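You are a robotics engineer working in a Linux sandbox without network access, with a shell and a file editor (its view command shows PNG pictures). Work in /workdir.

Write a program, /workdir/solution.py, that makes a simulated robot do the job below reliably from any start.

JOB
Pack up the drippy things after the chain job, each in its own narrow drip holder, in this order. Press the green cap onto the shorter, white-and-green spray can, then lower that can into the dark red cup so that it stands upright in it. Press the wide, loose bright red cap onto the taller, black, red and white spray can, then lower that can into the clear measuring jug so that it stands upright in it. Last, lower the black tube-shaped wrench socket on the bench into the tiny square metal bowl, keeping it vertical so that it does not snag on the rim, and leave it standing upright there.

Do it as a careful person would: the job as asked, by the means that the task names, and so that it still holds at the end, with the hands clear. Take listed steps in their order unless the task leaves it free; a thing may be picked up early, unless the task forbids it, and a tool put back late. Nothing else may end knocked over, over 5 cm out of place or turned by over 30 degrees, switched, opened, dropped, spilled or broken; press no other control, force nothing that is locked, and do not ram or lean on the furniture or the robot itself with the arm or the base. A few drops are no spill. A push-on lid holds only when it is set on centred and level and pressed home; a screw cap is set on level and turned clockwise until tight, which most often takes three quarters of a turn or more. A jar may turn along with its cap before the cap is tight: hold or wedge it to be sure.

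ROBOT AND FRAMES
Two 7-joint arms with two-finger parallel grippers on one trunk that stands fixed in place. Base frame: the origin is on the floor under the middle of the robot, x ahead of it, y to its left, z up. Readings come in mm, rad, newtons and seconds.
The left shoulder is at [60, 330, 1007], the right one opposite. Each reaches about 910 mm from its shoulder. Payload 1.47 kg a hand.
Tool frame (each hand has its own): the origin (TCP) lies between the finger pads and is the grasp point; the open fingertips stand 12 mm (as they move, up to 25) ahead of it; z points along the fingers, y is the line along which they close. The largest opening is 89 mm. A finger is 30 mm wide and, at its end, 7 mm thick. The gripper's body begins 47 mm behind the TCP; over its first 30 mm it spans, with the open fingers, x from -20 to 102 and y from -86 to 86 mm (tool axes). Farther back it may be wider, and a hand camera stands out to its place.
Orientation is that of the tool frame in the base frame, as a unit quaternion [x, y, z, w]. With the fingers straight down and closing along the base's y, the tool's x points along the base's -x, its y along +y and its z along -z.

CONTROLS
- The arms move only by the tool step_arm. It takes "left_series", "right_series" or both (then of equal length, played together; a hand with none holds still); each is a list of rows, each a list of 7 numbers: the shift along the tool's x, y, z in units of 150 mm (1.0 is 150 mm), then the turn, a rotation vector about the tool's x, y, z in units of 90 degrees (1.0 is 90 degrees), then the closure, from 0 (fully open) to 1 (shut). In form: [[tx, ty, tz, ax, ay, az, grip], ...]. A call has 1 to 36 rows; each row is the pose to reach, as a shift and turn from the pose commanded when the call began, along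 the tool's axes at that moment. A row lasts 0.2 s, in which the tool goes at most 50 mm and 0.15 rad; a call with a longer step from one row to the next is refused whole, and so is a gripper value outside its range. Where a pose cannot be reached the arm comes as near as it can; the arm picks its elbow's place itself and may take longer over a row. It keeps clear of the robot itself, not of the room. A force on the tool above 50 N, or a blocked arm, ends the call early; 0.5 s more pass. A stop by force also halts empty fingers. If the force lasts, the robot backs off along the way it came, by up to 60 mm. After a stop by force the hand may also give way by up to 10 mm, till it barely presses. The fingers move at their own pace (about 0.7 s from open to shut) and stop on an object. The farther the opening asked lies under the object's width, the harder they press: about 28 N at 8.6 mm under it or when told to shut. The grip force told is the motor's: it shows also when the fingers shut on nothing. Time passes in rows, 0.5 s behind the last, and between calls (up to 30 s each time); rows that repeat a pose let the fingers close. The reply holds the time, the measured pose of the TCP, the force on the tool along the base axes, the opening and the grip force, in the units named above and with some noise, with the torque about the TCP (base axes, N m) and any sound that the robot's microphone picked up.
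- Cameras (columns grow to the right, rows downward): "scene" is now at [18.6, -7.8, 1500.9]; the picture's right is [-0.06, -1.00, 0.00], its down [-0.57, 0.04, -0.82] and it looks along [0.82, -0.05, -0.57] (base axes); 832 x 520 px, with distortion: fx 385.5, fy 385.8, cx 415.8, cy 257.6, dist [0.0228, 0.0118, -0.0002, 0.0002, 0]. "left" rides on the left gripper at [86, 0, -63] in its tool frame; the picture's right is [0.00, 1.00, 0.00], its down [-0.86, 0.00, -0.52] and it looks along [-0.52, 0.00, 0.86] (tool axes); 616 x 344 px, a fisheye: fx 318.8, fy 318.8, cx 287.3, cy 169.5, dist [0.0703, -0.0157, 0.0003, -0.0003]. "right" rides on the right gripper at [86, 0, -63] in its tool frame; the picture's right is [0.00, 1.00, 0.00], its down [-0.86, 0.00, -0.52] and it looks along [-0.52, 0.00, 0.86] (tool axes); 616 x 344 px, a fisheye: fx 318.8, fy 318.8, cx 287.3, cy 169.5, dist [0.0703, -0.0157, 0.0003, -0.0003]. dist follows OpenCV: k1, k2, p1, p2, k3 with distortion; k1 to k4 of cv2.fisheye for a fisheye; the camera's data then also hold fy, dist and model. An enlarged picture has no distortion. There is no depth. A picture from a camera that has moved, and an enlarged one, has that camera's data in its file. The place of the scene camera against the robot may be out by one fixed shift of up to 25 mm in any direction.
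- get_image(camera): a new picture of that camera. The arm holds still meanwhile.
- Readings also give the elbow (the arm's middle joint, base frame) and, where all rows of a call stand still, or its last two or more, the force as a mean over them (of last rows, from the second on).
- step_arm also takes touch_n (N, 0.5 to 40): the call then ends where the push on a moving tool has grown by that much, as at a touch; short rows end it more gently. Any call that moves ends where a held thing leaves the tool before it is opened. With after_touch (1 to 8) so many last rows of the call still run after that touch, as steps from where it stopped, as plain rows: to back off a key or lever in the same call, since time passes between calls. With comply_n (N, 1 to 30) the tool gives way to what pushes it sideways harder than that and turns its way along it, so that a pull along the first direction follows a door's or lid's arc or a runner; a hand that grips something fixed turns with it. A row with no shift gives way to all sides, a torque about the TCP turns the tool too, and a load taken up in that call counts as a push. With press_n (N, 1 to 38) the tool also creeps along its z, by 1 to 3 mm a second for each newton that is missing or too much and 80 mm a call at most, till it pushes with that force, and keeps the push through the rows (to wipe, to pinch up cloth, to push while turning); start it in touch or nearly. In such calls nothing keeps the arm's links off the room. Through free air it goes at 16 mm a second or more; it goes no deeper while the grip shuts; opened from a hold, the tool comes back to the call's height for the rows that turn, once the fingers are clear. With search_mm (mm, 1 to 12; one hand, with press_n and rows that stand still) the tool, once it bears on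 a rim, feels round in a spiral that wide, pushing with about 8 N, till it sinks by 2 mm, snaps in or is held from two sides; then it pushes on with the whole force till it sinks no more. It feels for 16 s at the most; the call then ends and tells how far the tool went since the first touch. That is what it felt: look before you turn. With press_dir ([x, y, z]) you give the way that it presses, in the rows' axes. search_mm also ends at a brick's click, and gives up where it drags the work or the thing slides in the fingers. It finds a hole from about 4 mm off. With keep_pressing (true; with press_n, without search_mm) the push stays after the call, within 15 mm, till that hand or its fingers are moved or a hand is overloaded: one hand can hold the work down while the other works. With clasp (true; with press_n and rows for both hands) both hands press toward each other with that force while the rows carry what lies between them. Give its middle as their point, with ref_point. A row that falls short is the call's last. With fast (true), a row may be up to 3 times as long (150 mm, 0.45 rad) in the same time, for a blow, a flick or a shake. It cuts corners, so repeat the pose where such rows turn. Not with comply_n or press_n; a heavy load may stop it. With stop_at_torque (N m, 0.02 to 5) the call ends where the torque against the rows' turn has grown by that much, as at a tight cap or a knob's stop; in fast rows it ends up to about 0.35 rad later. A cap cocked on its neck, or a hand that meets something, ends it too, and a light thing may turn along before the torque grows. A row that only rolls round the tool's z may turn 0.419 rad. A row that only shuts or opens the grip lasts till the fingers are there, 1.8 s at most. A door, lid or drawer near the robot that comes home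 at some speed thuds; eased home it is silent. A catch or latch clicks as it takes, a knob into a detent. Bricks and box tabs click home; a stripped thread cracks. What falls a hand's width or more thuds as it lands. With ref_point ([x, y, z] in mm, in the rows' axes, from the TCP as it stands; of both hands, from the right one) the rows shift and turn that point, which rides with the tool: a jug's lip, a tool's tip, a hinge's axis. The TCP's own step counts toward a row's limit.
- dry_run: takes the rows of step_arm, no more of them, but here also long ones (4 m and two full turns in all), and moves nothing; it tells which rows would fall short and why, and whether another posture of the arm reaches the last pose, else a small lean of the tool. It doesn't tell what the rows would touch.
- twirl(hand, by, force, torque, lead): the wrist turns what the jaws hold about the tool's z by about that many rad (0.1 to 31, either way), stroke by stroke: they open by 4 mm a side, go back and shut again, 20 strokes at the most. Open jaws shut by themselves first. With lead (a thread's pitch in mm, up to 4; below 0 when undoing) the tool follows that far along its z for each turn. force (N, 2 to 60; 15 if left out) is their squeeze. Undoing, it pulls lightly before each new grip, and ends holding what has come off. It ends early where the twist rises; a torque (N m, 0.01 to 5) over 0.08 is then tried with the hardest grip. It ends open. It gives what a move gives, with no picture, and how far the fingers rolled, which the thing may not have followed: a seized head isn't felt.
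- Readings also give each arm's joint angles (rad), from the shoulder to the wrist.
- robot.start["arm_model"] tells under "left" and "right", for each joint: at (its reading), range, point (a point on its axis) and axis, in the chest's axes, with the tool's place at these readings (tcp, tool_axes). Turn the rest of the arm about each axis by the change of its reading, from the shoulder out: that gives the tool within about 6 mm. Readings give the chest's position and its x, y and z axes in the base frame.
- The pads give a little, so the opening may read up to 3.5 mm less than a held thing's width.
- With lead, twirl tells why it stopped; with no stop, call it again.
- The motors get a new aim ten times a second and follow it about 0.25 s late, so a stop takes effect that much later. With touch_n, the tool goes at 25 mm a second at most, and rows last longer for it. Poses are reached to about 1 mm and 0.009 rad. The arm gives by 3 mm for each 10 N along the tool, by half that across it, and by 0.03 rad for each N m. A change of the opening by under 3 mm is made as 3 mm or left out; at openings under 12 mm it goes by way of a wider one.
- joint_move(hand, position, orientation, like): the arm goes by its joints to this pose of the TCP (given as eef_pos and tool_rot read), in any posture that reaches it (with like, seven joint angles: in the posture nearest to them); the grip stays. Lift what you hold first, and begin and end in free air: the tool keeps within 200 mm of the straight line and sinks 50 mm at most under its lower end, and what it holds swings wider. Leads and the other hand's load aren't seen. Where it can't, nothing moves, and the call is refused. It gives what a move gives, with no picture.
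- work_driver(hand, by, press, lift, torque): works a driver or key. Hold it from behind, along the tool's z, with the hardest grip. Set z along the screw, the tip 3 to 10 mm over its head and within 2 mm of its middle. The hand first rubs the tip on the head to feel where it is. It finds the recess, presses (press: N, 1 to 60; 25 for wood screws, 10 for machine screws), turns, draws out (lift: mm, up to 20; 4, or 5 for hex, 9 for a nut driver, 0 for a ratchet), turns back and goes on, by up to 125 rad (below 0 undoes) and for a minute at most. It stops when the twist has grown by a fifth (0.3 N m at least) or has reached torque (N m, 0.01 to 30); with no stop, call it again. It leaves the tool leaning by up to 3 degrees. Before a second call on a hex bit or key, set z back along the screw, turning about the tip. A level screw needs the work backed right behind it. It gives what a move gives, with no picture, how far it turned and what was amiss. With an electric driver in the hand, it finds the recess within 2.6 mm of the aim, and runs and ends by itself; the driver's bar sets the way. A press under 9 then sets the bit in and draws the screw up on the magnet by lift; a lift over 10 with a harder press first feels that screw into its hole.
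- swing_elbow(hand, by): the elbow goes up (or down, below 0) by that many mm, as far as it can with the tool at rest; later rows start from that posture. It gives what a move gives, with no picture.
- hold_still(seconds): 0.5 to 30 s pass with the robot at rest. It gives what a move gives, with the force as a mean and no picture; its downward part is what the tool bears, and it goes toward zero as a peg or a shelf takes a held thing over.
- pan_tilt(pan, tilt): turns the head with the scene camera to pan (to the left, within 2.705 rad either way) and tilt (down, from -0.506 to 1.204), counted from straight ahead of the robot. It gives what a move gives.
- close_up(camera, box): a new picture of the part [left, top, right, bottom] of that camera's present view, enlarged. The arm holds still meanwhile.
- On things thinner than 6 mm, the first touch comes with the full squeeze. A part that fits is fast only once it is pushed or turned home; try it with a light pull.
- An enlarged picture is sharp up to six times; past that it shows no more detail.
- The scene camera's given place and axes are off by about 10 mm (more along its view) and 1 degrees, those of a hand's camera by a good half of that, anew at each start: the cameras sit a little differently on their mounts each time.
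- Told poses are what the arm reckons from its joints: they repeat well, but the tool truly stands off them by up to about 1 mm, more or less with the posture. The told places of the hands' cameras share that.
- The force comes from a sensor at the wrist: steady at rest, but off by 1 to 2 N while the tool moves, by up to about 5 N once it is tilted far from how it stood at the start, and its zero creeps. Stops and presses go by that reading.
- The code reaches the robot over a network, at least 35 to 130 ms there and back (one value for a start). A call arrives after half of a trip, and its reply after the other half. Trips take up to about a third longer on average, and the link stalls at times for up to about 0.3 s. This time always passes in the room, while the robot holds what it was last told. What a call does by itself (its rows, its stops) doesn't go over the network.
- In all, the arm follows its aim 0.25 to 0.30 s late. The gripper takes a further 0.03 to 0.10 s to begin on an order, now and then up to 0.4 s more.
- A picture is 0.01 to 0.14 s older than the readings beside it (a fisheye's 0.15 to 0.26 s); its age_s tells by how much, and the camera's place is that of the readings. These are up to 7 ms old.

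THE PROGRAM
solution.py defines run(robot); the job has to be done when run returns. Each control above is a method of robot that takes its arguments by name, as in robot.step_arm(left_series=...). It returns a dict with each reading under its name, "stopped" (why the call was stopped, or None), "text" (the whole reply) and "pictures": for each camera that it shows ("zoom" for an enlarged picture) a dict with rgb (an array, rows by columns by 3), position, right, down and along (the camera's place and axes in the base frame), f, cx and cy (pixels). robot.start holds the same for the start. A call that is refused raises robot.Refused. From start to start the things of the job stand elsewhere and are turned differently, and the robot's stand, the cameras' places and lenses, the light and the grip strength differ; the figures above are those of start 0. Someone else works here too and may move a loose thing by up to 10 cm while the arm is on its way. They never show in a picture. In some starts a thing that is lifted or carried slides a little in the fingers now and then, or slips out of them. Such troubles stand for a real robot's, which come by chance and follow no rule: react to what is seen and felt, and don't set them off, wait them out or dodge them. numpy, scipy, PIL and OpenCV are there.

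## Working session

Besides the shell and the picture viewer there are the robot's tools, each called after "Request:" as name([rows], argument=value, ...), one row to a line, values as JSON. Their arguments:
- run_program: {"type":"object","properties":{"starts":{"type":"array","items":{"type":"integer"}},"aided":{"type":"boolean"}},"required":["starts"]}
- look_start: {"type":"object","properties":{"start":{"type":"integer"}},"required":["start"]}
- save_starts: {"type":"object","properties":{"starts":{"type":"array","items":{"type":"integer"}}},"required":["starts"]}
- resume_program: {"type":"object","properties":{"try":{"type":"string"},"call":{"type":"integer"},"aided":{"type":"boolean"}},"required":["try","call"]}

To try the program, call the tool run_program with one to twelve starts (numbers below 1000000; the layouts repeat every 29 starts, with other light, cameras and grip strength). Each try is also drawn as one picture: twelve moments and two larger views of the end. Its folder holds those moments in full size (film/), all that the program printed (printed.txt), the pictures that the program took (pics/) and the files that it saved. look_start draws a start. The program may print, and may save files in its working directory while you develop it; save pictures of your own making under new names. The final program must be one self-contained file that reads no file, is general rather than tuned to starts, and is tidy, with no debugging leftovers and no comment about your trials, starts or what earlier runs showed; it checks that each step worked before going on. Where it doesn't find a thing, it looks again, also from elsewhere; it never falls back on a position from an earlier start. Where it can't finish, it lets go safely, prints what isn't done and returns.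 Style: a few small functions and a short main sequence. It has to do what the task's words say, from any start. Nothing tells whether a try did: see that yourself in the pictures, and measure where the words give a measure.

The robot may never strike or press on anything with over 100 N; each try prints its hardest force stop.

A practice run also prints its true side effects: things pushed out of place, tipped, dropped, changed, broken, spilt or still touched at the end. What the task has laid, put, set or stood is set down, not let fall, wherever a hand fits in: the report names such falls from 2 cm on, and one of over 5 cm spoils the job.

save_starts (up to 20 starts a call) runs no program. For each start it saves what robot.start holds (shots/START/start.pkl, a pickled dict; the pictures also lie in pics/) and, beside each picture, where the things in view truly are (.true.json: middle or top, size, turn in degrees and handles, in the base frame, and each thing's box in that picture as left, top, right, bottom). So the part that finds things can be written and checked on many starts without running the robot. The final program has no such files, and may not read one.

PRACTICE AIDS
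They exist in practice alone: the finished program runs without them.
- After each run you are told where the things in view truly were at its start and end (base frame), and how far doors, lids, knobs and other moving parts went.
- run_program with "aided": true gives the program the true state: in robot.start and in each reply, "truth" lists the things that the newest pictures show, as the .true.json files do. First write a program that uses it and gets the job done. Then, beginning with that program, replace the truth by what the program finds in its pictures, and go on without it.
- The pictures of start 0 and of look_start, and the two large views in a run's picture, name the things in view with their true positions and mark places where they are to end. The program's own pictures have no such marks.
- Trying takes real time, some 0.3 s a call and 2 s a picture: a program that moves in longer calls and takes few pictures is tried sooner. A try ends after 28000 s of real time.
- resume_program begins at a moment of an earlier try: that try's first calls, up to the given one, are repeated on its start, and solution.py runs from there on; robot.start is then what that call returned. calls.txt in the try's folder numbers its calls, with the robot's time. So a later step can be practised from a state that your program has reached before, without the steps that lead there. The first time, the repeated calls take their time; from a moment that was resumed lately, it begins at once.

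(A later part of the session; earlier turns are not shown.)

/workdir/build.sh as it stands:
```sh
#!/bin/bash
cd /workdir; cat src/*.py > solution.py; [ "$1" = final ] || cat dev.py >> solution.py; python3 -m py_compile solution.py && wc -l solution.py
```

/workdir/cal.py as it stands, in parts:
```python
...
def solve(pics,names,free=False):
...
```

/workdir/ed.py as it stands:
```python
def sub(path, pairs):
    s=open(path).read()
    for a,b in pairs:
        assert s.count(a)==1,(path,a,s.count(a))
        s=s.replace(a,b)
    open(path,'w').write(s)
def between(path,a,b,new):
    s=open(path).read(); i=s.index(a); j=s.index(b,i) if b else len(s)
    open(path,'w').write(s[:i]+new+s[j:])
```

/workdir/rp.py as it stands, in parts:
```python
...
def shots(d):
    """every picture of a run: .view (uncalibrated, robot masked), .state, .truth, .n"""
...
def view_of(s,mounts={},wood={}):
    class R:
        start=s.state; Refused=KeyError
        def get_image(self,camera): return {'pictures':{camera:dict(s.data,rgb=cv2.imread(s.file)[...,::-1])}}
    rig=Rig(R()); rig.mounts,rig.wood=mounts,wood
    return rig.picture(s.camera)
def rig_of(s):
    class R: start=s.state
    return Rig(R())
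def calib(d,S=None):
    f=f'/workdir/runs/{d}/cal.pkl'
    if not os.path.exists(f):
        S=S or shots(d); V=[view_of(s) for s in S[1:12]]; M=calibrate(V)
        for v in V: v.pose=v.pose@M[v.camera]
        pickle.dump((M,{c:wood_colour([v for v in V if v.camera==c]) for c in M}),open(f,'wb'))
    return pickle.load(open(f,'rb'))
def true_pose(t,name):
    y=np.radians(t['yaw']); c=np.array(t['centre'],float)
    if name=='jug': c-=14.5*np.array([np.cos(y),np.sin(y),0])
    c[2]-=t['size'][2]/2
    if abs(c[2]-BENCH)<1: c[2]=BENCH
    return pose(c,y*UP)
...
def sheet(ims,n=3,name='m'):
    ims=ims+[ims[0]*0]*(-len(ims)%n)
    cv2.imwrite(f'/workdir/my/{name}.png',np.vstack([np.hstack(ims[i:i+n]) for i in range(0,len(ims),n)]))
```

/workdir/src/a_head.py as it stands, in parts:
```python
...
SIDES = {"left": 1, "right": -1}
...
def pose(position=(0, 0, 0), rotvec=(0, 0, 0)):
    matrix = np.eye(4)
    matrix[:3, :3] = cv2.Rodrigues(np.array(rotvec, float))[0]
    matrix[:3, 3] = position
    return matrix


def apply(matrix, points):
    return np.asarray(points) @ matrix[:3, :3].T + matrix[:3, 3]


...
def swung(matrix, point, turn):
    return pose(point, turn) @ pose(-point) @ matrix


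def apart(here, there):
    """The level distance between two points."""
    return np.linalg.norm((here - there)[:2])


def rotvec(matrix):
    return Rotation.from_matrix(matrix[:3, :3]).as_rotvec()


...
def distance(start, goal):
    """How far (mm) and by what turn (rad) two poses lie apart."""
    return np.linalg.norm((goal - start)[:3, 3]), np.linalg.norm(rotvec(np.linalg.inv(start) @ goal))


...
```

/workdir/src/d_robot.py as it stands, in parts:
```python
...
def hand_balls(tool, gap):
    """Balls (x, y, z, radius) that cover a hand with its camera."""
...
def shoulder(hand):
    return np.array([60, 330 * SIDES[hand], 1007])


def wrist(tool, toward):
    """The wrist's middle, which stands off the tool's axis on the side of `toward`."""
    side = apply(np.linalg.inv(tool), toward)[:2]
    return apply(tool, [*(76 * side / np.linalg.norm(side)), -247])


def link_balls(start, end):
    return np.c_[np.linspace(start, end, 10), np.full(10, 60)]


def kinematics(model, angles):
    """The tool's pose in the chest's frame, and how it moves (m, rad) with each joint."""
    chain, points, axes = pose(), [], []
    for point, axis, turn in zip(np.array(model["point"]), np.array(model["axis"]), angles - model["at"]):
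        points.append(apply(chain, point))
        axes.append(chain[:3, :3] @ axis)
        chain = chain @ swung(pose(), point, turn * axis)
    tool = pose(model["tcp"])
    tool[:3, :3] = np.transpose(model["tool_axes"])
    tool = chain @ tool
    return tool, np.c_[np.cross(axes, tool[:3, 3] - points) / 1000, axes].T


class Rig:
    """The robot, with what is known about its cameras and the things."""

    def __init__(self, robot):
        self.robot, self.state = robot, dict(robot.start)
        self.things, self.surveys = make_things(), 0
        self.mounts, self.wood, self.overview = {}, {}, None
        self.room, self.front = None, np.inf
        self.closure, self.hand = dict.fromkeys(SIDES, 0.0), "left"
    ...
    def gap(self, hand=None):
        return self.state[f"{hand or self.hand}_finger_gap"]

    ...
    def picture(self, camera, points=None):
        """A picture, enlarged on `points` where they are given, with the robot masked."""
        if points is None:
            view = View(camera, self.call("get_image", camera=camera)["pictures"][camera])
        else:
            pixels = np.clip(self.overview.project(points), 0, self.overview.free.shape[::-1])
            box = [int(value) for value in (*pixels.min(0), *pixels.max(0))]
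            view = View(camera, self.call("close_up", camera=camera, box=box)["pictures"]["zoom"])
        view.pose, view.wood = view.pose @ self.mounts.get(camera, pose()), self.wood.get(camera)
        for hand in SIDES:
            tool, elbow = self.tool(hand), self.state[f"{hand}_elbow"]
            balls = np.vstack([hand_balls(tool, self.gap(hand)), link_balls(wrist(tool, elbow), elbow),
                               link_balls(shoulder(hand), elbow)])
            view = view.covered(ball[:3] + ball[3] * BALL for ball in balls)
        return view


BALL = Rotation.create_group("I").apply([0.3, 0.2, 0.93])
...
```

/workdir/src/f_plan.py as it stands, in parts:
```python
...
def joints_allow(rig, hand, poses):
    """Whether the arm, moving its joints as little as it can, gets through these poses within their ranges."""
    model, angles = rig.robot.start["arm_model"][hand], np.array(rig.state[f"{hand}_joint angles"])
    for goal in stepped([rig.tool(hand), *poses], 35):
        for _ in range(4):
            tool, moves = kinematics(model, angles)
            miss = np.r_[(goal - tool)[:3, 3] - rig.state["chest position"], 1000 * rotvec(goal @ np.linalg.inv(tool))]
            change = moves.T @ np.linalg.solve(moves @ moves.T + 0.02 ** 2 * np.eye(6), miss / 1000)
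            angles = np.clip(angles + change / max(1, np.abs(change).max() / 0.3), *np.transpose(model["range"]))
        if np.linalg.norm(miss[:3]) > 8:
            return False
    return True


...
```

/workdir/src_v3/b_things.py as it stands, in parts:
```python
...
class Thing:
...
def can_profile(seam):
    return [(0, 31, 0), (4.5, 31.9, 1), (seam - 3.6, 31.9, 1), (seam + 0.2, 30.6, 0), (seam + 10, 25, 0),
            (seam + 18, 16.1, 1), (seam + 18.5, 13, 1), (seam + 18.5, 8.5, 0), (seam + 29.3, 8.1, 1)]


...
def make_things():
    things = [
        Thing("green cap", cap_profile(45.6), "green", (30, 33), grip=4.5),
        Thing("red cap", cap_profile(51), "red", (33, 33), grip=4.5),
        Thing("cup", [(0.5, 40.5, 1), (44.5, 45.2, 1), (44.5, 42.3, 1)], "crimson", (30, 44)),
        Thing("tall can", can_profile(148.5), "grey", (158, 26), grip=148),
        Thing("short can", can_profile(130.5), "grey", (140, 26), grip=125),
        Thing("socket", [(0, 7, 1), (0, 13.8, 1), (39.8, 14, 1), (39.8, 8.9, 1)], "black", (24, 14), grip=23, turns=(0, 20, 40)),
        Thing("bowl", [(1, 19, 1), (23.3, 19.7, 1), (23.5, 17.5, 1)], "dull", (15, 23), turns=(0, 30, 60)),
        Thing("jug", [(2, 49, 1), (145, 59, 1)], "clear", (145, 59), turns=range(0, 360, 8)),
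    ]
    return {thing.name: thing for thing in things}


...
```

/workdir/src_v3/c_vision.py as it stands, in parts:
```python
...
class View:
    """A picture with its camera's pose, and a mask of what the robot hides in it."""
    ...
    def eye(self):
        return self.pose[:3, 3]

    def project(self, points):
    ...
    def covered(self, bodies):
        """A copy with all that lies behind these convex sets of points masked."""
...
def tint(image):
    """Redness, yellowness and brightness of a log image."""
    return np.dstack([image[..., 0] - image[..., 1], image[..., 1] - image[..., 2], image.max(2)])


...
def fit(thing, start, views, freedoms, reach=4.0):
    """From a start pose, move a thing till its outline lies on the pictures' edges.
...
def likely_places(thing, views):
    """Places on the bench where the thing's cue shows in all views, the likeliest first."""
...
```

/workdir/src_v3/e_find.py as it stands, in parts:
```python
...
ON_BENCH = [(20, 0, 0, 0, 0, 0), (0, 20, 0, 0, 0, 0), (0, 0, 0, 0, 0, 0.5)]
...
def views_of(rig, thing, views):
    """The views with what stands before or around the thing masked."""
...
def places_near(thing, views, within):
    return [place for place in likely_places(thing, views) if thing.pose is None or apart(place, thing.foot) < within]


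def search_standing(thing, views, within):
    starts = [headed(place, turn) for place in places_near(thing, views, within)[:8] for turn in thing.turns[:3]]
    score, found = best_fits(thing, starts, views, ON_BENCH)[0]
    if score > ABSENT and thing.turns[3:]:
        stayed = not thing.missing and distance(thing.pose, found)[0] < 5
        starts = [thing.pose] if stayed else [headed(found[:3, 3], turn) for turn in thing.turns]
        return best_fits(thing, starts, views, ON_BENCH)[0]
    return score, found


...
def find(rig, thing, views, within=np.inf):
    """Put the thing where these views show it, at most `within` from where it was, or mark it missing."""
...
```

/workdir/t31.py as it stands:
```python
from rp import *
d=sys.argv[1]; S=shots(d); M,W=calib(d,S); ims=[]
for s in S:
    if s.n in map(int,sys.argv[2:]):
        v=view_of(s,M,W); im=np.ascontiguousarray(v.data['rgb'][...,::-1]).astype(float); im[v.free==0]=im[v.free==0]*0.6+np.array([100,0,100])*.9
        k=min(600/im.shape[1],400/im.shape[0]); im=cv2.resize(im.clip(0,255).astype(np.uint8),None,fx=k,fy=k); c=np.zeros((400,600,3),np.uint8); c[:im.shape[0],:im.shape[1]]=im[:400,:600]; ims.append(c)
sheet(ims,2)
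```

View /workdir/my/m.png

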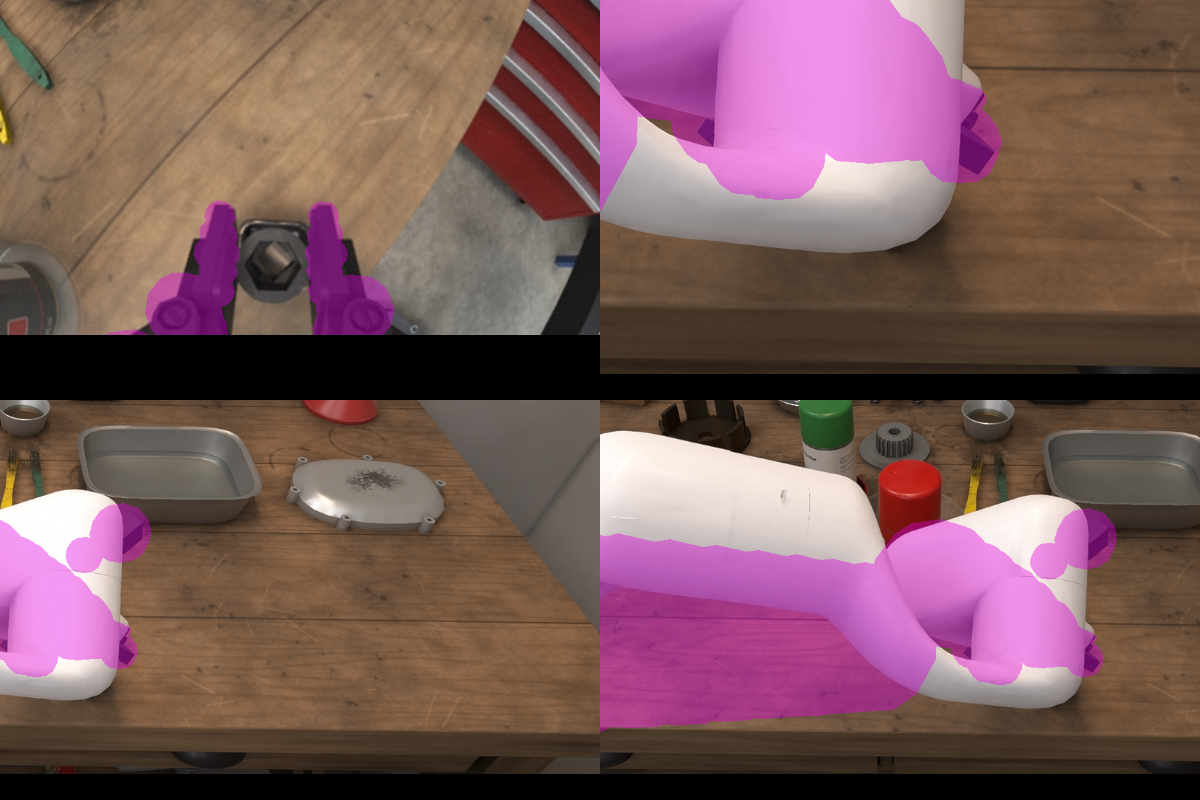

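```bash
cd /workdir; python3 - <<'E'
from ed import *
sub('src/d_robot.py',[
('''    """The tool's pose in the chest's frame, and how it moves (m, rad) with each joint."""
    chain, points, axes = pose(), [], []
    for point, axis, turn in zip(np.array(model["point"]), np.array(model["axis"]), angles - model["at"]):
        points.append(apply(chain, point))
        axes.append(chain[:3, :3] @ axis)
        chain = chain @ swung(pose(), point, turn * axis)
    tool = pose(model["tcp"])
    tool[:3, :3] = np.transpose(model["tool_axes"])
    tool = chain @ tool
    return tool, np.c_[np.cross(axes, tool[:3, 3] - points) / 1000, axes].T
''','''    """At these joint angles: the tool's pose, and each joint's place and axis."""
    model, chain, points, axes = start["arm_model"][hand], pose(start["chest position"]), [], []
    for point, axis, turn in zip(np.array(model["point"]), np.array(model["axis"]), np.subtract(angles, model["at"])):
        points.append(apply(chain, point))
        axes.append(chain[:3, :3] @ axis)
        chain = chain @ swung(pose(), point, turn * axis)
    tool = pose(model["tcp"])
    tool[:3, :3] = np.transpose(model["tool_axes"])
    return chain @ tool, np.array(points), np.array(axes)


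def arm_balls(points, axes):
    """Balls that cover an arm's links; the forearm bulges to one side of the wrist."""
    elbow, joint, bulge = points[3], points[4], points[4] + BULGE * axes[5]
    corners = [points[0], points[2], elbow, (elbow + joint) / 2, bulge, joint, points[6]]
    return np.vstack([link_balls(start, end) for start, end in zip(corners, corners[1:])])
'''),
('def kinematics(model, angles):','BULGE=80\ndef kinematics(start, hand, angles):'),
('''            tool, elbow = self.tool(hand), self.state[f"{hand}_elbow"]
            balls = np.vstack([hand_balls(tool, self.gap(hand)), link_balls(wrist(tool, elbow), elbow),
                               link_balls(shoulder(hand), elbow)])
''','''            _, points, axes = kinematics(self.robot.start, hand, self.state[f"{hand}_joint angles"])
            balls = np.vstack([hand_balls(self.tool(hand), self.gap(hand)), arm_balls(points, axes)])
'''),
])
sub('src/f_plan.py',[
('''    model, angles = rig.robot.start["arm_model"][hand], np.array(rig.state[f"{hand}_joint angles"])
''','''    angles, ranges = rig.state[f"{hand}_joint angles"], np.transpose(rig.robot.start["arm_model"][hand]["range"])
'''),
('''            tool, moves = kinematics(model, angles)
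            miss = np.r_[(goal - tool)[:3, 3] - rig.state["chest position"], 1000 * rotvec(goal @ np.linalg.inv(tool))]
            change = moves.T @ np.linalg.solve(moves @ moves.T + 0.02 ** 2 * np.eye(6), miss / 1000)
            angles = np.clip(angles + change / max(1, np.abs(change).max() / 0.3), *np.transpose(model["range"]))
        if np.linalg.norm(miss[:3]) > 8:
''','''            tool, points, axes = kinematics(rig.robot.start, hand, angles)
            moves = np.c_[np.cross(axes, tool[:3, 3] - points) / 1000, axes]
            miss = np.r_[(goal - tool)[:3, 3] / 1000, rotvec(goal @ np.linalg.inv(tool))]
            change = moves @ np.linalg.solve(moves.T @ moves + 0.02 ** 2 * np.eye(6), miss)
            angles = np.clip(angles + change / max(1, np.abs(change).max() / 0.3), *ranges)
        if distance(tool, goal)[0] > 8:
''')])
E
cat > t32.py <<'E'
from rp import *
ims=[]
for d,ns in (('025_start16',(250,)),('025_start3',(112,)),('025_start13',(140,)),('025_start15',(190,)),('025_start21',(101,)),('025_start7',(185,))):
    S=shots(d); M,W=calib(d,S)
    for n in ns:
        s=min([s for s in S if s.camera=='scene'],key=lambda s:abs(s.n-n))
        v=view_of(s,M,W); im=np.ascontiguousarray(v.data['rgb'][...,::-1]).astype(float); im[v.free==0]=im[v.free==0]*0.6+np.array([100,0,100])*.5
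        k=min(450/im.shape[1],300/im.shape[0]); im=cv2.resize(im.clip(0,255).astype(np.uint8),None,fx=k,fy=k); c=np.zeros((300,450,3),np.uint8); c[:im.shape[0],:im.shape[1]]=im[:300,:450]; ims.append(c)
sheet(ims,3)
E
python3 t32.py
```

```text
(no output)
```

View /workdir/my/m.png

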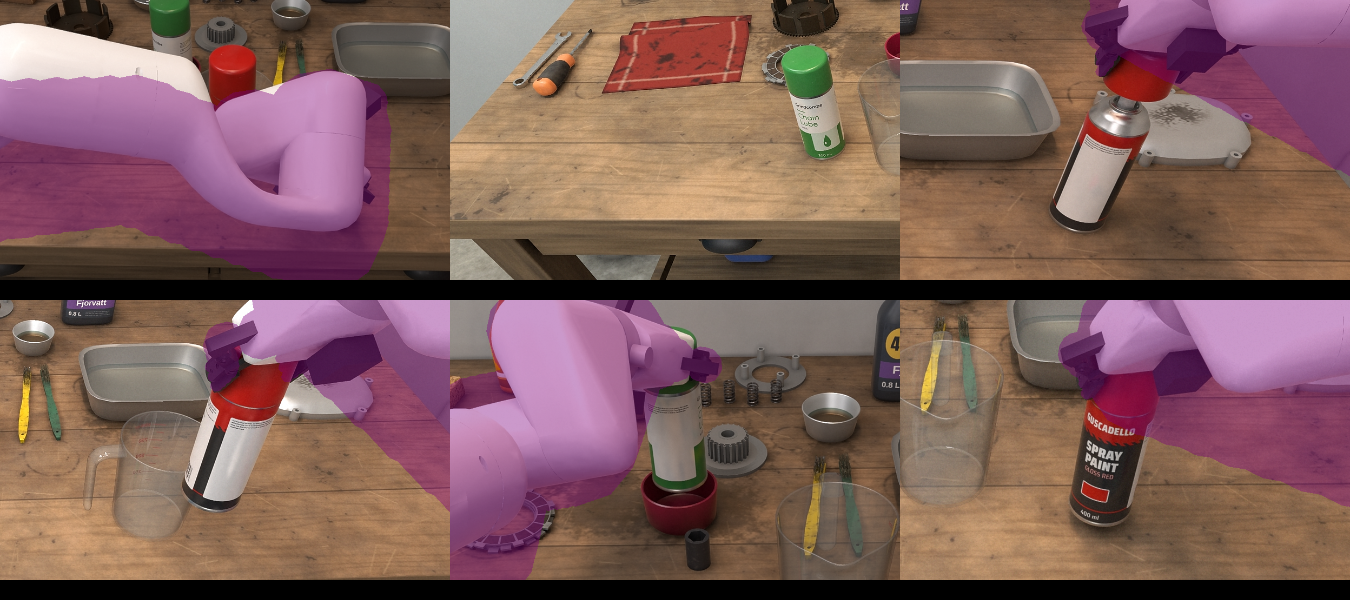

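```bash
cd /workdir; python3 - <<'E'
from ed import *
sub('src/d_robot.py',[
('''    elbow, joint, bulge = points[3], points[4], points[4] + BULGE * axes[5]
    corners = [points[0], points[2], elbow, (elbow + joint) / 2, bulge, joint, points[6]]
''','''    forearm = (points[3] - points[4]) @ axes[4] * axes[4]
    corners = [points[0], points[2], points[3], points[4] + forearm, points[4] + forearm / 2,
               points[4] + 60 * axes[5], points[4], points[6]]
'''),('BULGE=80\n','')])
E
cat > t32.py <<'E'
from rp import *
ims=[]; C=[]
for d in ('025_start16','025_start13','025_start3','025_start15','025_start20'):
    S=shots(d); M,W=calib(d,S)
    for h in SIDES:
        ss=[s for s in S if s.camera=='scene' and s.zoom and s.n>30]
        def key(s):
            _,p,a=kinematics(s.state,h,s.state[h+'_joint angles']); v=View('scene',dict(s.data,rgb=np.zeros((2,2,3)))); px=v.project(np.array([p[4],(p[3]+p[4])/2]))
            return np.abs(px/(s.data['cx'],s.data['cy'])-1).max(1).sum()
        s=min(ss,key=key); C.append((key(s),h,s,M,W))
for h in SIDES:
    for _,_,s,M,W in sorted([c for c in C if c[1]==h],key=lambda c:c[0])[:3]:
        v=view_of(s,M,W); im=np.ascontiguousarray(v.data['rgb'][...,::-1]).astype(float); im[v.free==0]=im[v.free==0]*0.6+np.array([100,0,100])*.5
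        k=min(450/im.shape[1],300/im.shape[0]); im=cv2.resize(im.clip(0,255).astype(np.uint8),None,fx=k,fy=k); c=np.zeros((300,450,3),np.uint8); c[:im.shape[0],:im.shape[1]]=im[:300,:450]; ims.append(c)
sheet(ims,3)
E
python3 t32.py
```

```text
(no output)
```

View /workdir/my/m.png

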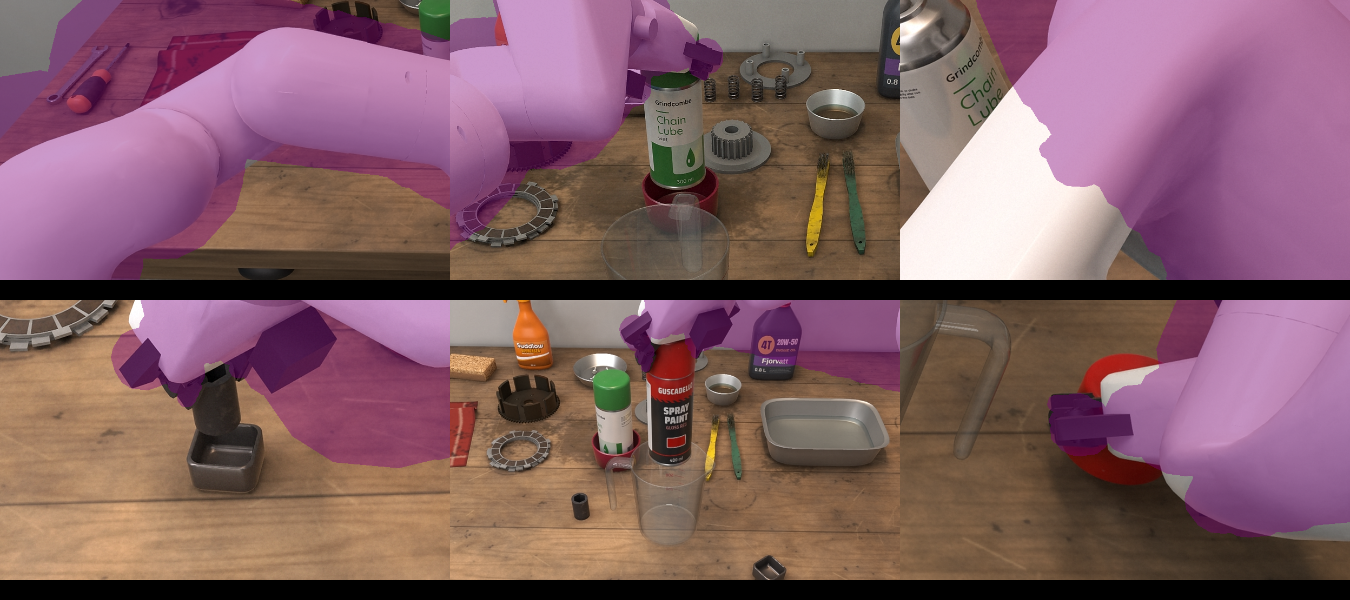

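```bash
cd /workdir; cat > t33.py <<'E'
from rp import *
import rp
data=[]
for d in ('025_start16','025_start13','025_start3','025_start15','025_start20','025_start18'):
    S=shots(d); M,W=calib(d,S)
    for s in S:
        if s.camera=='scene' and s.zoom and s.n>38:
            act=[h for h in SIDES if abs(s.state[h+'_eef_pos'][0]-400)>15]
            if not act: continue
            im=cv2.imread(s.file)[...,::-1]; k=4; im=cv2.resize(im,None,fx=1/k,fy=1/k,interpolation=cv2.INTER_AREA)
            v=View('scene',dict(s.data,rgb=im,f=s.data['f']/k,cx=s.data['cx']/k,cy=s.data['cy']/k)); v.pose=v.pose@M['scene']
            t=tint(v.image)-W['scene']; g=v.image.mean(2)
            white=(t[...,0]+t[...,1]<-0.35)&(np.abs(t[...,0]+0.2)<0.15)&(t[...,2]>-0.1)&(ndimage.maximum_filter(g,3)-ndimage.minimum_filter(g,3)<0.08)
            white=ndimage.binary_opening(white,iterations=3)
            woodish=(np.abs(t)<(0.08,0.1,0.6)).all(2)
            data.append((d,s,act[0],v,white,woodish))
def variant(b,r,frac,mid=0):
    def f(points,axes):
        forearm=(points[3]-points[4])@axes[4]*axes[4]
        c=[points[0],points[2],points[3],points[4]+forearm,points[4]+forearm*frac]+([points[4]+forearm*frac/2+b*axes[5]] if mid else [])+[points[4]+b*axes[5],points[4],points[6]]
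        return np.vstack([np.c_[np.linspace(a,e,10),np.full(10,r)] for a,e in zip(c,c[1:])])
    return f
for args in eval(sys.argv[1]):
    out={h:[0,0,0] for h in SIDES}
    for d,s,h,v,white,woodish in data:
        _,p,a=kinematics(s.state,h,s.state[h+'_joint angles']); rig=rig_of(s)
        balls=np.vstack([hand_balls(rig.tool(h),rig.gap(h)),variant(*args)(p,a)])
        free=v.covered(b[:3]+b[3]*BALL for b in balls).free>0
        out[h][0]+=np.mean(white&free); out[h][1]+=np.mean(woodish&~free); out[h][2]+=1
    print(args,{h:(round(100*o[0]/o[2],2),round(100*o[1]/o[2],2),o[2]) for h,o in out.items()},flush=True)
E
python3 t33.py "[(60,60,.5),(-60,60,.5),(0,60,.5),(60,50,.5),(-60,50,.5),(60,50,.5,1),(-60,50,.5,1),(75,50,.6,1),(-75,50,.6,1)]"
```

```text
(60, 60, 0.5) {'left': (np.float64(2.0), np.float64(2.74), 110), 'right': (np.float64(1.24), np.float64(6.83), 75)}
(-60, 60, 0.5) {'left': (np.float64(2.28), np.float64(6.77), 110), 'right': (np.float64(1.33), np.float64(2.37), 75)}
(0, 60, 0.5) {'left': (np.float64(2.26), np.float64(2.42), 110), 'right': (np.float64(1.32), np.float64(2.37), 75)}
(60, 50, 0.5) {'left': (np.float64(2.13), np.float64(1.64), 110), 'right': (np.float64(1.31), np.float64(4.83), 75)}
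(-60, 50, 0.5) {'left': (np.float64(2.42), np.float64(4.68), 110), 'right': (np.float64(1.43), np.float64(1.59), 75)}
(60, 50, 0.5, 1) {'left': (np.float64(2.06), np.float64(1.82), 110), 'right': (np.float64(1.27), np.float64(5.2), 75)}
(-60, 50, 0.5, 1) {'left': (np.float64(2.42), np.float64(5.55), 110), 'right': (np.float64(1.44), np.float64(1.59), 75)}
(75, 50, 0.6, 1) {'left': (np.float64(2.0), np.float64(2.08), 110), 'right': (np.float64(1.2), np.float64(6.76), 75)}
(-75, 50, 0.6, 1) {'left': (np.float64(2.45), np.float64(7.2), 110), 'right': (np.float64(1.44), np.float64(1.59), 75)}
```

```bash
cd /workdir; python3 - <<'E'
from ed import *
between('src/d_robot.py','def arm_balls','class Rig:','''def arm_balls(start, hand, angles):
    """Balls that cover an arm's links. The forearm stands off the elbow and bulges to one side of the wrist."""
    _, points, axes = kinematics(start, hand, angles)
    forearm, bulge = (points[3] - points[4]) @ axes[4] * axes[4], 70 * SIDES[hand] * axes[5]
    corners = [*points[1:4], *(points[4] + [forearm, 0.6 * forearm, 0.3 * forearm + bulge, bulge]), *points[5:]]
    return np.vstack([link_balls(*link) for link in zip(corners, corners[1:])])


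''')
sub('src/d_robot.py',[('''            _, points, axes = kinematics(self.robot.start, hand, self.state[f"{hand}_joint angles"])
            balls = np.vstack([hand_balls(self.tool(hand), self.gap(hand)), arm_balls(points, axes)])
''','''            balls = np.vstack([hand_balls(self.tool(hand), self.gap(hand)),
                               arm_balls(self.robot.start, hand, self.state[f"{hand}_joint angles"])])
''')])
E
sed -n 20,75p src/d_robot.py; grep -n "find" runs/025_start18/log.txt | head -18 | cut -c1-150; python3 t31.py 025_start18 9 12 15 18
```

```text
    balls = np.array(balls + [(88, 0, -85, 27), (55, 0, -118, 16), (0, 0, -205, 45), (0, 0, -247, 48)])
    return np.c_[apply(tool, balls[:, :3]), balls[:, 3]]


def shoulder(hand):
    return np.array([60, 330 * SIDES[hand], 1007])


def wrist(tool, toward):
    """The wrist's middle, which stands off the tool's axis on the side of `toward`."""
    side = apply(np.linalg.inv(tool), toward)[:2]
    return apply(tool, [*(76 * side / np.linalg.norm(side)), -247])


def link_balls(start, end):
    return np.c_[np.linspace(start, end, 10), np.full(10, 60)]


def kinematics(start, hand, angles):
    """At these joint angles: the tool's pose, and each joint's place and axis."""
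    model, chain, points, axes = start["arm_model"][hand], pose(start["chest position"]), [], []
    for point, axis, turn in zip(np.array(model["point"]), np.array(model["axis"]), np.subtract(angles, model["at"])):
        points.append(apply(chain, point))
        axes.append(chain[:3, :3] @ axis)
        chain = chain @ swung(pose(), point, turn * axis)
    tool = pose(model["tcp"])
    tool[:3, :3] = np.transpose(model["tool_axes"])
    return chain @ tool, np.array(points), np.array(axes)


def arm_balls(start, hand, angles):
    """Balls that cover an arm's links. The forearm stands off the elbow and bulges to one side of the wrist."""
    _, points, axes = kinematics(start, hand, angles)
    forearm, bulge = (points[3] - points[4]) @ axes[4] * axes[4], 70 * SIDES[hand] * axes[5]
    corners = [*points[1:4], *(points[4] + [forearm, 0.6 * forearm, 0.3 * forearm + bulge, bulge]), *points[5:]]
    return np.vstack([link_balls(*link) for link in zip(corners, corners[1:])])


class Rig:
    """The robot, with what is known about its cameras and the things."""

    def __init__(self, robot):
        self.robot, self.state = robot, dict(robot.start)
        self.things, self.surveys = make_things(), 0
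        self.mounts, self.wood, self.overview = {}, {}, None
        self.room, self.front = None, np.inf
        self.closure, self.hand = dict.fromkeys(SIDES, 0.0), "left"
        self.held, self.in_hand, self.taken_from = None, None, None
        self.snapped, self.popped, self.aim, self.failed = False, False, pose(), []

    def call(self, control, **arguments):
        try:
            reply = getattr(self.robot, control)(**arguments)
        except self.robot.Refused as refusal:
            raise Trouble(f"{control} was refused: {refusal}")
        self.state.update(reply)
1:[37] find green cap  ([599.6, 401.7, 820.0], 0.0) [0.15] err [-0.4, 1.7, 0.0] truetilt 0
2:[37] find red cap  ([589.8, -320.1, 820.0], 0.0) [0.22] err [-0.2, -0.1, -0.5] truetilt 0
3:[37] find cup  ([840.4, 176.9, 820.0], 0.0) [0.2] err [-0.6, 0.9, -0.5] truetilt 0
4:[37] find tall can  ([632.4, -167.5, 820.0], 0.0) [0.18, -0.01, -0.01, -0.02] err [-0.6, 0.5, 0.5] truetilt 0
5:[37] find short can MISSING None [-0.02, -0.01, -0.01, -0.02] 
6:[37] find socket  ([571.7, 180.2, 820.0], 0.0) [0.26, 0.26, 0.23, 0.01] err [-0.3, 1.2, 0.0] truetilt 0
7:[37] find bowl  ([721.7, 118.2, 820.0], 0.0) [0.08, 0.16, 0.16, 0.01] err [-0.3, 1.2, 0.0] truetilt 0
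8:[37] find jug  ([549.3, 23.1, 820.0], 0.0) [0.11, 0.18, 0.17, 0.13] err [0.2, -0.0, 0.5] truetilt 0 yawerr 0
10:[70] find green cap  ([599.5, 401.6, 820.0], 0.0) [0.17] err [-0.5, 1.6, 0.0] truetilt 0
11:[70] find red cap  ([589.7, -320.0, 820.0], 0.0) [0.25] err [-0.3, -0.0, -0.5] truetilt 0
12:[70] find cup  ([840.3, 176.9, 820.0], 0.0) [0.2] err [-0.7, 0.9, -0.5] truetilt 0
13:[70] find tall can  ([632.4, -167.4, 820.0], 0.0) [0.18] err [-0.6, 0.6, 0.5] truetilt 0
14:[70] find short can  ([505.0, 321.0, 820.0], 0.0) [-0.0, 0.15, -0.01, -0.02] err [-1.0, 1.0, 0.0] truetilt 0
15:[70] find socket  ([571.7, 180.2, 820.0], 0.0) [0.29] err [-0.3, 1.2, 0.0] truetilt 0
16:[70] find bowl  ([721.8, 118.2, 820.0], 0.0) [0.17] err [-0.2, 1.2, 0.0] truetilt 0
17:[70] find jug  ([549.2, 23.3, 820.0], 0.0) [0.15] err [0.1, 0.2, 0.5] truetilt 0 yawerr 0
19:[76] find green cap  ([599.5, 401.5, 820.0], 0.0) [0.29] err [-0.5, 1.5, 0.0] truetilt 0
20:[80] find green cap  ([599.5, 401.4, 820.0], 0.0) [0.25] err [-0.5, 1.4, 0.0] truetilt 0
```

View /workdir/my/m.png

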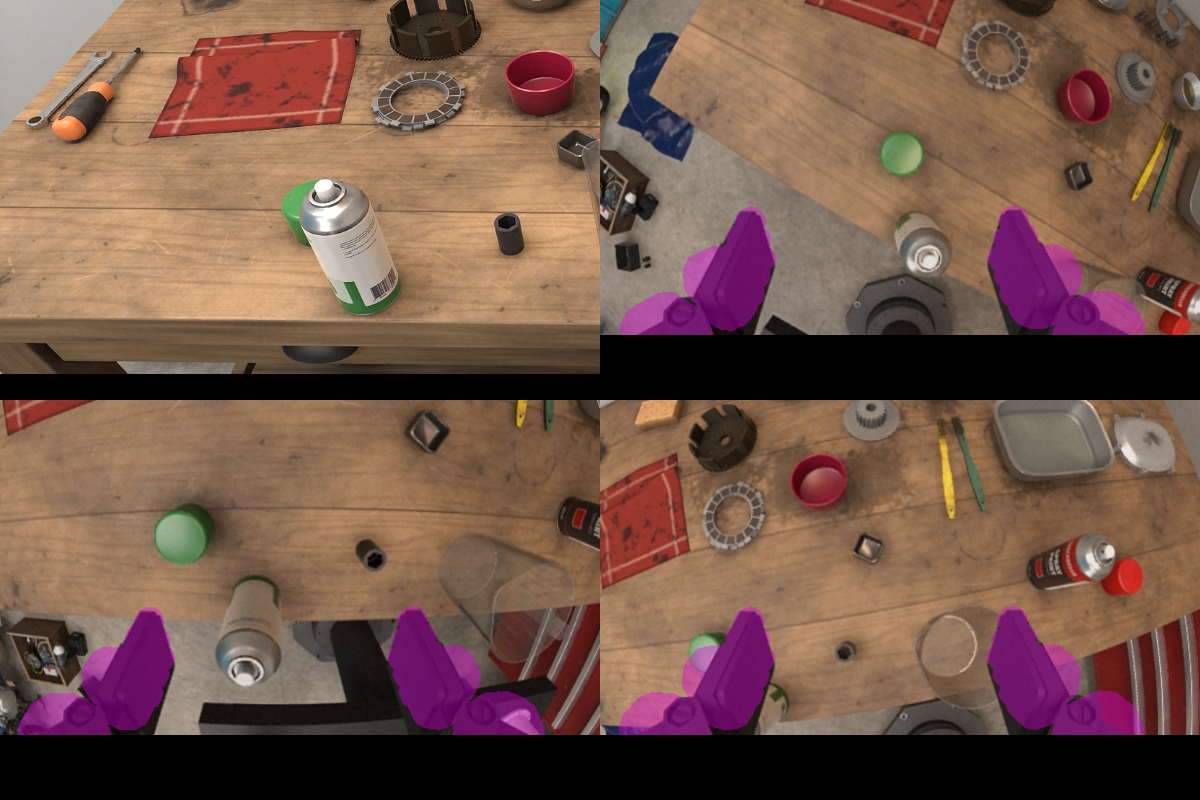

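```bash
cd /workdir; cat > t34.py <<'E'
from rp import *
import collections
R=collections.defaultdict(list)
for d in sorted(glob.glob('/workdir/runs/025*')+glob.glob('/workdir/runs/019*')+glob.glob('/workdir/runs/015*')):
    d=d.split('/')[-1]; S=shots(d); M,W=calib(d,S); V=[view_of(s,M,W) for s in S[1:12]]; tr=S[11].truth; T=make_things()
    for k,th in T.items():
        if k not in tr: continue
        p=true_pose(tr[k],k)[:3,3]; r=[]
        for vs in (V,V[:3]):
            P=likely_places(th,vs); e=[apart(q,p) for q in P]
            i=int(np.argmin(e)) if e else -1; r.append((i,round(e[i])) if e else (99,99))
        R[k].append((d[4:],*r))
for k,v in R.items():
    print(k,'all',[(d,a) for d,a,b in v if a[0]>3 or a[1]>7],'\n     scene',[(d,b) for d,a,b in v if b[0]>3 or b[1]>7][:12])
E
python3 t34.py
```

```text
green cap all [] 
     scene [('start10', (0, 12)), ('start11', (0, 10)), ('start12', (0, 12)), ('start13', (0, 12)), ('start14', (0, 11)), ('start15', (0, 13)), ('start16', (0, 12)), ('start17', (0, 16)), ('start18', (0, 15)), ('start19', (0, 13)), ('start20', (1, 12)), ('start9', (0, 12))]
red cap all [('start14', (0, 9)), ('start19', (0, 9)), ('start19', (0, 9)), ('start7', (0, 8))] 
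     scene [('start10', (0, 12)), ('start11', (0, 16)), ('start12', (0, 14)), ('start13', (0, 14)), ('start14', (0, 17)), ('start15', (0, 13)), ('start16', (0, 13)), ('start17', (0, 14)), ('start18', (0, 12)), ('start19', (1, 22)), ('start20', (0, 17)), ('start9', (0, 17))]
cup all [('start16', (0, 9)), ('start19', (0, 10)), ('start16', (0, 9)), ('start19', (0, 10)), ('start3', (0, 10)), ('start7', (0, 8))] 
     scene [('start10', (0, 16)), ('start11', (0, 15)), ('start12', (1, 14)), ('start13', (0, 18)), ('start14', (0, 20)), ('start15', (0, 18)), ('start16', (0, 17)), ('start17', (0, 22)), ('start18', (0, 22)), ('start19', (0, 22)), ('start20', (1, 18)), ('start9', (0, 18))]
tall can all [('start13', (0, 8)), ('start14', (2, 8)), ('start15', (3, 9)), ('start22', (0, 9)), ('start27', (3, 8)), ('start15', (3, 9)), ('start22', (0, 9))] 
     scene [('start10', (0, 16)), ('start11', (0, 18)), ('start12', (3, 19)), ('start13', (5, 20)), ('start14', (22, 20)), ('start15', (24, 21)), ('start16', (7, 21)), ('start17', (1, 18)), ('start18', (0, 18)), ('start19', (0, 16)), ('start20', (21, 20)), ('start9', (0, 16))]
short can all [('start18', (4, 1)), ('start18', (4, 1))] 
     scene [('start10', (4, 4)), ('start13', (4, 1)), ('start14', (5, 1)), ('start13', (4, 1)), ('start25', (5, 5)), ('start13', (4, 1))]
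socket all [('start1', (8, 5))] 
     scene [('start10', (2, 9)), ('start11', (0, 12)), ('start12', (0, 11)), ('start13', (0, 17)), ('start14', (1, 9)), ('start15', (0, 10)), ('start16', (0, 14)), ('start17', (0, 14)), ('start18', (0, 13)), ('start19', (0, 16)), ('start20', (0, 17)), ('start9', (0, 11))]
bowl all [('start24', (4, 10)), ('start3', (4, 6))] 
     scene [('start24', (1, 9)), ('start3', (20, 17))]
jug all [] 
     scene [('start17', (6, 3)), ('start27', (18, 3)), ('start7', (4, 2))]
```

```bash
cd /workdir; cat > t35.py <<'E'
from rp import *
import collections
R=collections.defaultdict(list)
for d in sorted(glob.glob('/workdir/runs/025*')+glob.glob('/workdir/runs/019*')+glob.glob('/workdir/runs/015*')):
    d=d.split('/')[-1]; S=shots(d); M,W=calib(d,S); V=[view_of(s,M,W) for s in S[1:12]]; tr=S[11].truth; rig=rig_of(S[11])
    for k,th in rig.things.items():
        if k not in tr: continue
        p=true_pose(tr[k],k)
        P=likely_places(th,views_of(rig,th,V)); e=[apart(q,p[:3,3]) for q in P]
        i=int(np.argmin(e)) if e else -1; R[k].append((d[9:],(i,round(e[i]),len(P)) if e else (99,99,0)))
        th.pose,th.missing=p,False
for k,v in R.items(): print(k,[(d,a) for d,a in v if a[0]>1 or a[1]>10])
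E
python3 t35.py
```

```text
green cap []
red cap []
cup []
tall can [('14', (2, 8, 79)), ('15', (2, 9, 77)), ('27', (3, 8, 72)), ('15', (2, 9, 73))]
short can [('15', (4, 4, 74)), ('18', (9, 15, 67)), ('15', (3, 4, 74)), ('18', (11, 15, 68))]
socket [('28', (2, 0, 17))]
bowl [('24', (4, 10, 52)), ('3', (5, 3, 68))]
jug []
```

```bash
cd /workdir; python3 - <<'E'
from ed import *
sub('src/b_things.py',[('''        Thing("tall can", can_profile(148.5), "grey", (158, 26), grip=148),
        Thing("short can", can_profile(130.5), "grey", (140, 26), grip=125),
''',''),('''    things = [
''','''    things = [
        Thing("tall can", can_profile(148.5), "grey", (158, 26), grip=148),
        Thing("short can", can_profile(130.5), "grey", (140, 26), grip=125),
''')])
sub('src/e_find.py',[('places_near(thing, views, within)[:8]','places_near(thing, views, within)[:12]')])
E
cat > t36.py <<'E'
from rp import *
import rp,collections
R=collections.defaultdict(list); seen=set()
for d in sorted(glob.glob('/workdir/runs/025*')+glob.glob('/workdir/runs/019*')+glob.glob('/workdir/runs/015*')+glob.glob('/workdir/runs/011*'),reverse=True):
    d=d.split('/')[-1]
    if d[9:] in seen: continue
    seen.add(d[9:])
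    S=shots(d); M,W=calib(d,S); V=[view_of(s,M,W) for s in S[1:12]]; tr=S[11].truth; rig=rig_of(S[11])
    for k,th in rig.things.items():
        find(rig,th,V)
        if k not in tr: continue
        e=99 if th.missing else apart(th.foot,true_pose(tr[k],k)[:3,3])
        sc=0 if th.missing else fit(th,th.pose,views_of(rig,th,V),ON_BENCH)[0]
        R[k].append((round(sc,2),round(e,1),d[9:]))
for k,v in R.items(): print(k,len(v),'low',sorted(v)[:3],'far',sorted(v,key=lambda a:-a[1])[:3])
E
time python3 t36.py
```

```text
tall can 29 low [(0.15, np.float64(0.5), '19'), (0.16, np.float64(0.2), '3'), (0.16, np.float64(0.7), '9')] far [(0.19, np.float64(2.0), '27'), (0.19, np.float64(1.7), '17'), (0.18, np.float64(1.5), '16')]
short can 29 low [(0.14, np.float64(0.9), '24'), (0.16, np.float64(0.8), '12'), (0.16, np.float64(1.5), '18')] far [(0.18, np.float64(1.9), '20'), (0.16, np.float64(1.6), '13'), (0.16, np.float64(1.5), '18')]
green cap 29 low [(0.17, np.float64(1.7), '18'), (0.19, np.float64(0.9), '19'), (0.2, np.float64(0.5), '10')] far [(0.24, np.float64(2.0), '20'), (0.2, np.float64(1.8), '17'), (0.17, np.float64(1.7), '18')]
red cap 29 low [(0.18, np.float64(0.4), '19'), (0.19, np.float64(0.7), '15'), (0.19, np.float64(1.4), '20')] far [(0.26, np.float64(2.7), '27'), (0.26, np.float64(2.6), '17'), (0.22, np.float64(1.6), '5')]
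cup 29 low [(0.18, np.float64(0.5), '3'), (0.19, np.float64(0.3), '14'), (0.19, np.float64(0.5), '9')] far [(0.21, np.float64(1.9), '27'), (0.19, np.float64(1.7), '16'), (0.19, np.float64(1.6), '20')]
socket 29 low [(0.21, np.float64(0.8), '1'), (0.24, np.float64(1.3), '24'), (0.26, np.float64(0.3), '3')] far [(0.3, np.float64(1.9), '20'), (0.33, np.float64(1.5), '27'), (0.24, np.float64(1.3), '24')]
bowl 29 low [(0.15, np.float64(1.7), '5'), (0.16, np.float64(0.6), '26'), (0.16, np.float64(0.7), '1')] far [(0.2, np.float64(1.7), '27'), (0.18, np.float64(1.7), '17'), (0.15, np.float64(1.7), '5')]
jug 29 low [(0.13, np.float64(0.5), '11'), (0.14, np.float64(0.6), '15'), (0.14, np.float64(0.7), '8')] far [(0.14, np.float64(2.3), '20'), (0.15, np.float64(2.1), '19'), (0.18, np.float64(2.1), '24')]
real	8m16.854s
user	8m16.351s
sys	0m0.940s
```

```bash
cd /workdir; ./build.sh; (echo 'SEED=0; DROP={"green cap":80,"red cap":80,"socket":55}'; cat harness.py) >> solution.py; python3 -m py_compile solution.py
```

```text
1284 solution.py
```

Request:
run_program(starts=[0,1,9,12], aided=true)

```text
start 0: the program ran to its end; ended at 952 s after 753 calls; force stops 0; side effects: lubricant can/cap on the floor; picture: runs/026_start0/film.png
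truly, at the start (base frame, mm): chain lube can middle [652.0, 153.0, 901.0], turned 60.0 degrees; dark red parts cup middle [795.0, 74.0, 843.0], turned -77.0 degrees; spray can middle [671.0, -512.0, 909.0], turned -25.0 degrees; measuring jug middle [601.0, -143.0, 892.0], turned -105.0 degrees; extra-large impact socket middle [563.0, 190.0, 840.0], turned -53.0 degrees; float bowl middle [651.0, 15.0, 832.0], turned 157.0 degrees
truly, at the end (base frame, mm): chain lube can middle [652.0, 153.0, 901.0], turned 60.0 degrees; dark red parts cup middle [795.0, 74.0, 843.0], turned -77.0 degrees; spray can middle [671.0, -512.0, 909.0], turned -25.0 degrees; measuring jug middle [601.0, -143.0, 892.0], turned -105.0 degrees; extra-large impact socket middle [563.0, 190.0, 840.0], turned -53.0 degrees; float bowl middle [651.0, 15.0, 832.0], turned 157.0 degrees; lid middle [590.0, -370.0, 846.0], turned 0.0 degrees
truly, parts that move: right workbench drawer slides from 0 (shut) to 545 (open) mm: 0 at the start, 0 to 0 on the way, 0 at the end; left workbench drawer slides from 0 (shut) to 545 (open) mm: 0 at the start, 0 to 0 on the way, 0 at the end
the green cap has left the fingers
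the green cap is not found
the green cap is not found
the green cap is not found
the green cap is not found
the green cap is not found
the green cap is not found
the green cap is not found
the green cap is not found
the green cap is not found
the green cap is not found
the green cap is not found
the green cap is not found
the green cap is not found
the green cap is not found
the green cap is not found
the green cap is not found
the green cap is not found
the green cap is not found
the green cap is not found
the green cap is not found
the green cap is not found
not done: green cap to short can
not done: short can to cup
not done: red cap to tall can
not done: tall can to jug
not done: socket to bowl

start 1: the program ran to its end; ended at 794 s after 586 calls; force stops 0; side effects: none; picture: runs/026_start1/film.png
truly, at the start (base frame, mm): chain lube can middle [528.0, 186.0, 901.0], turned 47.0 degrees; dark red parts cup middle [790.0, 124.0, 843.0], turned 39.0 degrees; spray can middle [601.0, -278.0, 909.0], turned 154.0 degrees; measuring jug middle [634.0, -129.0, 892.0], turned -21.0 degrees; extra-large impact socket middle [632.0, 246.0, 840.0], turned 60.0 degrees; float bowl middle [681.0, 25.0, 832.0], turned -115.0 degrees
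truly, at the end (base frame, mm): chain lube can middle [790.0, 124.0, 905.0], turned 46.0 degrees; dark red parts cup middle [790.0, 124.0, 843.0], turned 39.0 degrees; spray can middle [621.0, -124.0, 913.0], turned 163.0 degrees; measuring jug middle [634.0, -129.0, 892.0], turned -21.0 degrees; extra-large impact socket middle [681.0, 24.0, 844.0], turned 47.0 degrees; float bowl middle [681.0, 25.0, 832.0], turned -115.0 degrees
truly, parts that move: right workbench drawer slides from 0 (shut) to 545 (open) mm: 0 at the start, 0 to 0 on the way, 0 at the end; left workbench drawer slides from 0 (shut) to 545 (open) mm: 0 at the start, 0 to 0 on the way, 0 at the end
the green cap has left the fingers
the red cap has left the fingers
the socket has left the fingers

start 9: the program ran to its end; ended at 1077 s after 753 calls; force stops 0; side effects: lubricant can/cap on the floor; picture: runs/026_start9/film.png
truly, at the start (base frame, mm): chain lube can middle [630.0, 215.0, 901.0], turned -79.0 degrees; dark red parts cup middle [769.0, 90.0, 843.0], turned 176.0 degrees; spray can middle [558.0, -502.0, 909.0], turned -134.0 degrees; measuring jug middle [587.0, -155.0, 892.0], turned 162.0 degrees; extra-large impact socket middle [508.0, 323.0, 840.0], turned 12.0 degrees; float bowl middle [646.0, 1.0, 832.0], turned -93.0 degrees
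truly, at the end (base frame, mm): chain lube can middle [630.0, 215.0, 901.0], turned -79.0 degrees; dark red parts cup middle [769.0, 90.0, 843.0], turned 176.0 degrees; spray can middle [558.0, -502.0, 909.0], turned -134.0 degrees; measuring jug middle [587.0, -155.0, 892.0], turned 162.0 degrees; extra-large impact socket middle [508.0, 323.0, 840.0], turned 12.0 degrees; float bowl middle [646.0, 1.0, 832.0], turned -93.0 degrees; lid middle [590.0, -370.0, 846.0], turned 0.0 degrees
truly, parts that move: left workbench drawer slides from 0 (shut) to 545 (open) mm: 0 at the start, 0 to 0 on the way, 0 at the end; right workbench drawer slides from 0 (shut) to 545 (open) mm: 0 at the start, 0 to 0 on the way, 0 at the end
the green cap has left the fingers
the green cap is not found
the green cap is not found
the green cap is not found
the green cap is not found
the green cap is not found
the green cap is not found
the green cap is not found
the green cap is not found
the green cap is not found
the green cap is not found
the green cap is not found
the green cap is not found
the green cap is not found
the green cap is not found
the green cap is not found
the green cap is not found
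the green cap is not found
the green cap is not found
the green cap is not found
the green cap is not found
the green cap is not found
not done: green cap to short can
not done: short can to cup
not done: red cap to tall can
not done: tall can to jug
not done: socket to bowl

start 12: the program ran to its end; ended at 1069 s after 753 calls; force stops 0; side effects: none; picture: runs/026_start12/film.png
truly, at the start (base frame, mm): chain lube can middle [535.0, 277.0, 901.0], turned 2.0 degrees; dark red parts cup middle [672.0, 98.0, 843.0], turned -25.0 degrees; spray can middle [599.0, -440.0, 909.0], turned -73.0 degrees; measuring jug middle [586.0, -86.0, 892.0], turned -2.0 degrees; extra-large impact socket middle [573.0, 192.0, 840.0], turned 152.0 degrees; float bowl middle [493.0, 126.0, 832.0], turned 72.0 degrees
truly, at the end (base frame, mm): chain lube can middle [535.0, 277.0, 901.0], turned 2.0 degrees; dark red parts cup middle [672.0, 98.0, 843.0], turned -25.0 degrees; spray can middle [599.0, -440.0, 909.0], turned -73.0 degrees; measuring jug middle [586.0, -86.0, 892.0], turned -2.0 degrees; extra-large impact socket middle [573.0, 192.0, 840.0], turned 152.0 degrees; float bowl middle [493.0, 126.0, 832.0], turned 72.0 degrees
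truly, parts that move: right workbench drawer slides from 0 (shut) to 545 (open) mm: 0 at the start, 0 to 0 on the way, 0 at the end; left workbench drawer slides from 0 (shut) to 545 (open) mm: 0 at the start, 0 to 0 on the way, 0 at the end
the green cap has left the fingers
the green cap is not found
the green cap is not found
the green cap is not found
the green cap is not found
the green cap is not found
the green cap is not found
the green cap is not found
the green cap is not found
the green cap is not found
the green cap is not found
the green cap is not found
the green cap is not found
the green cap is not found
the green cap is not found
the green cap is not found
the green cap is not found
the green cap is not found
the green cap is not found
the green cap is not found
the green cap is not found
the green cap is not found
not done: green cap to short can
not done: short can to cup
not done: red cap to tall can
not done: tall can to jug
not done: socket to bowl
```

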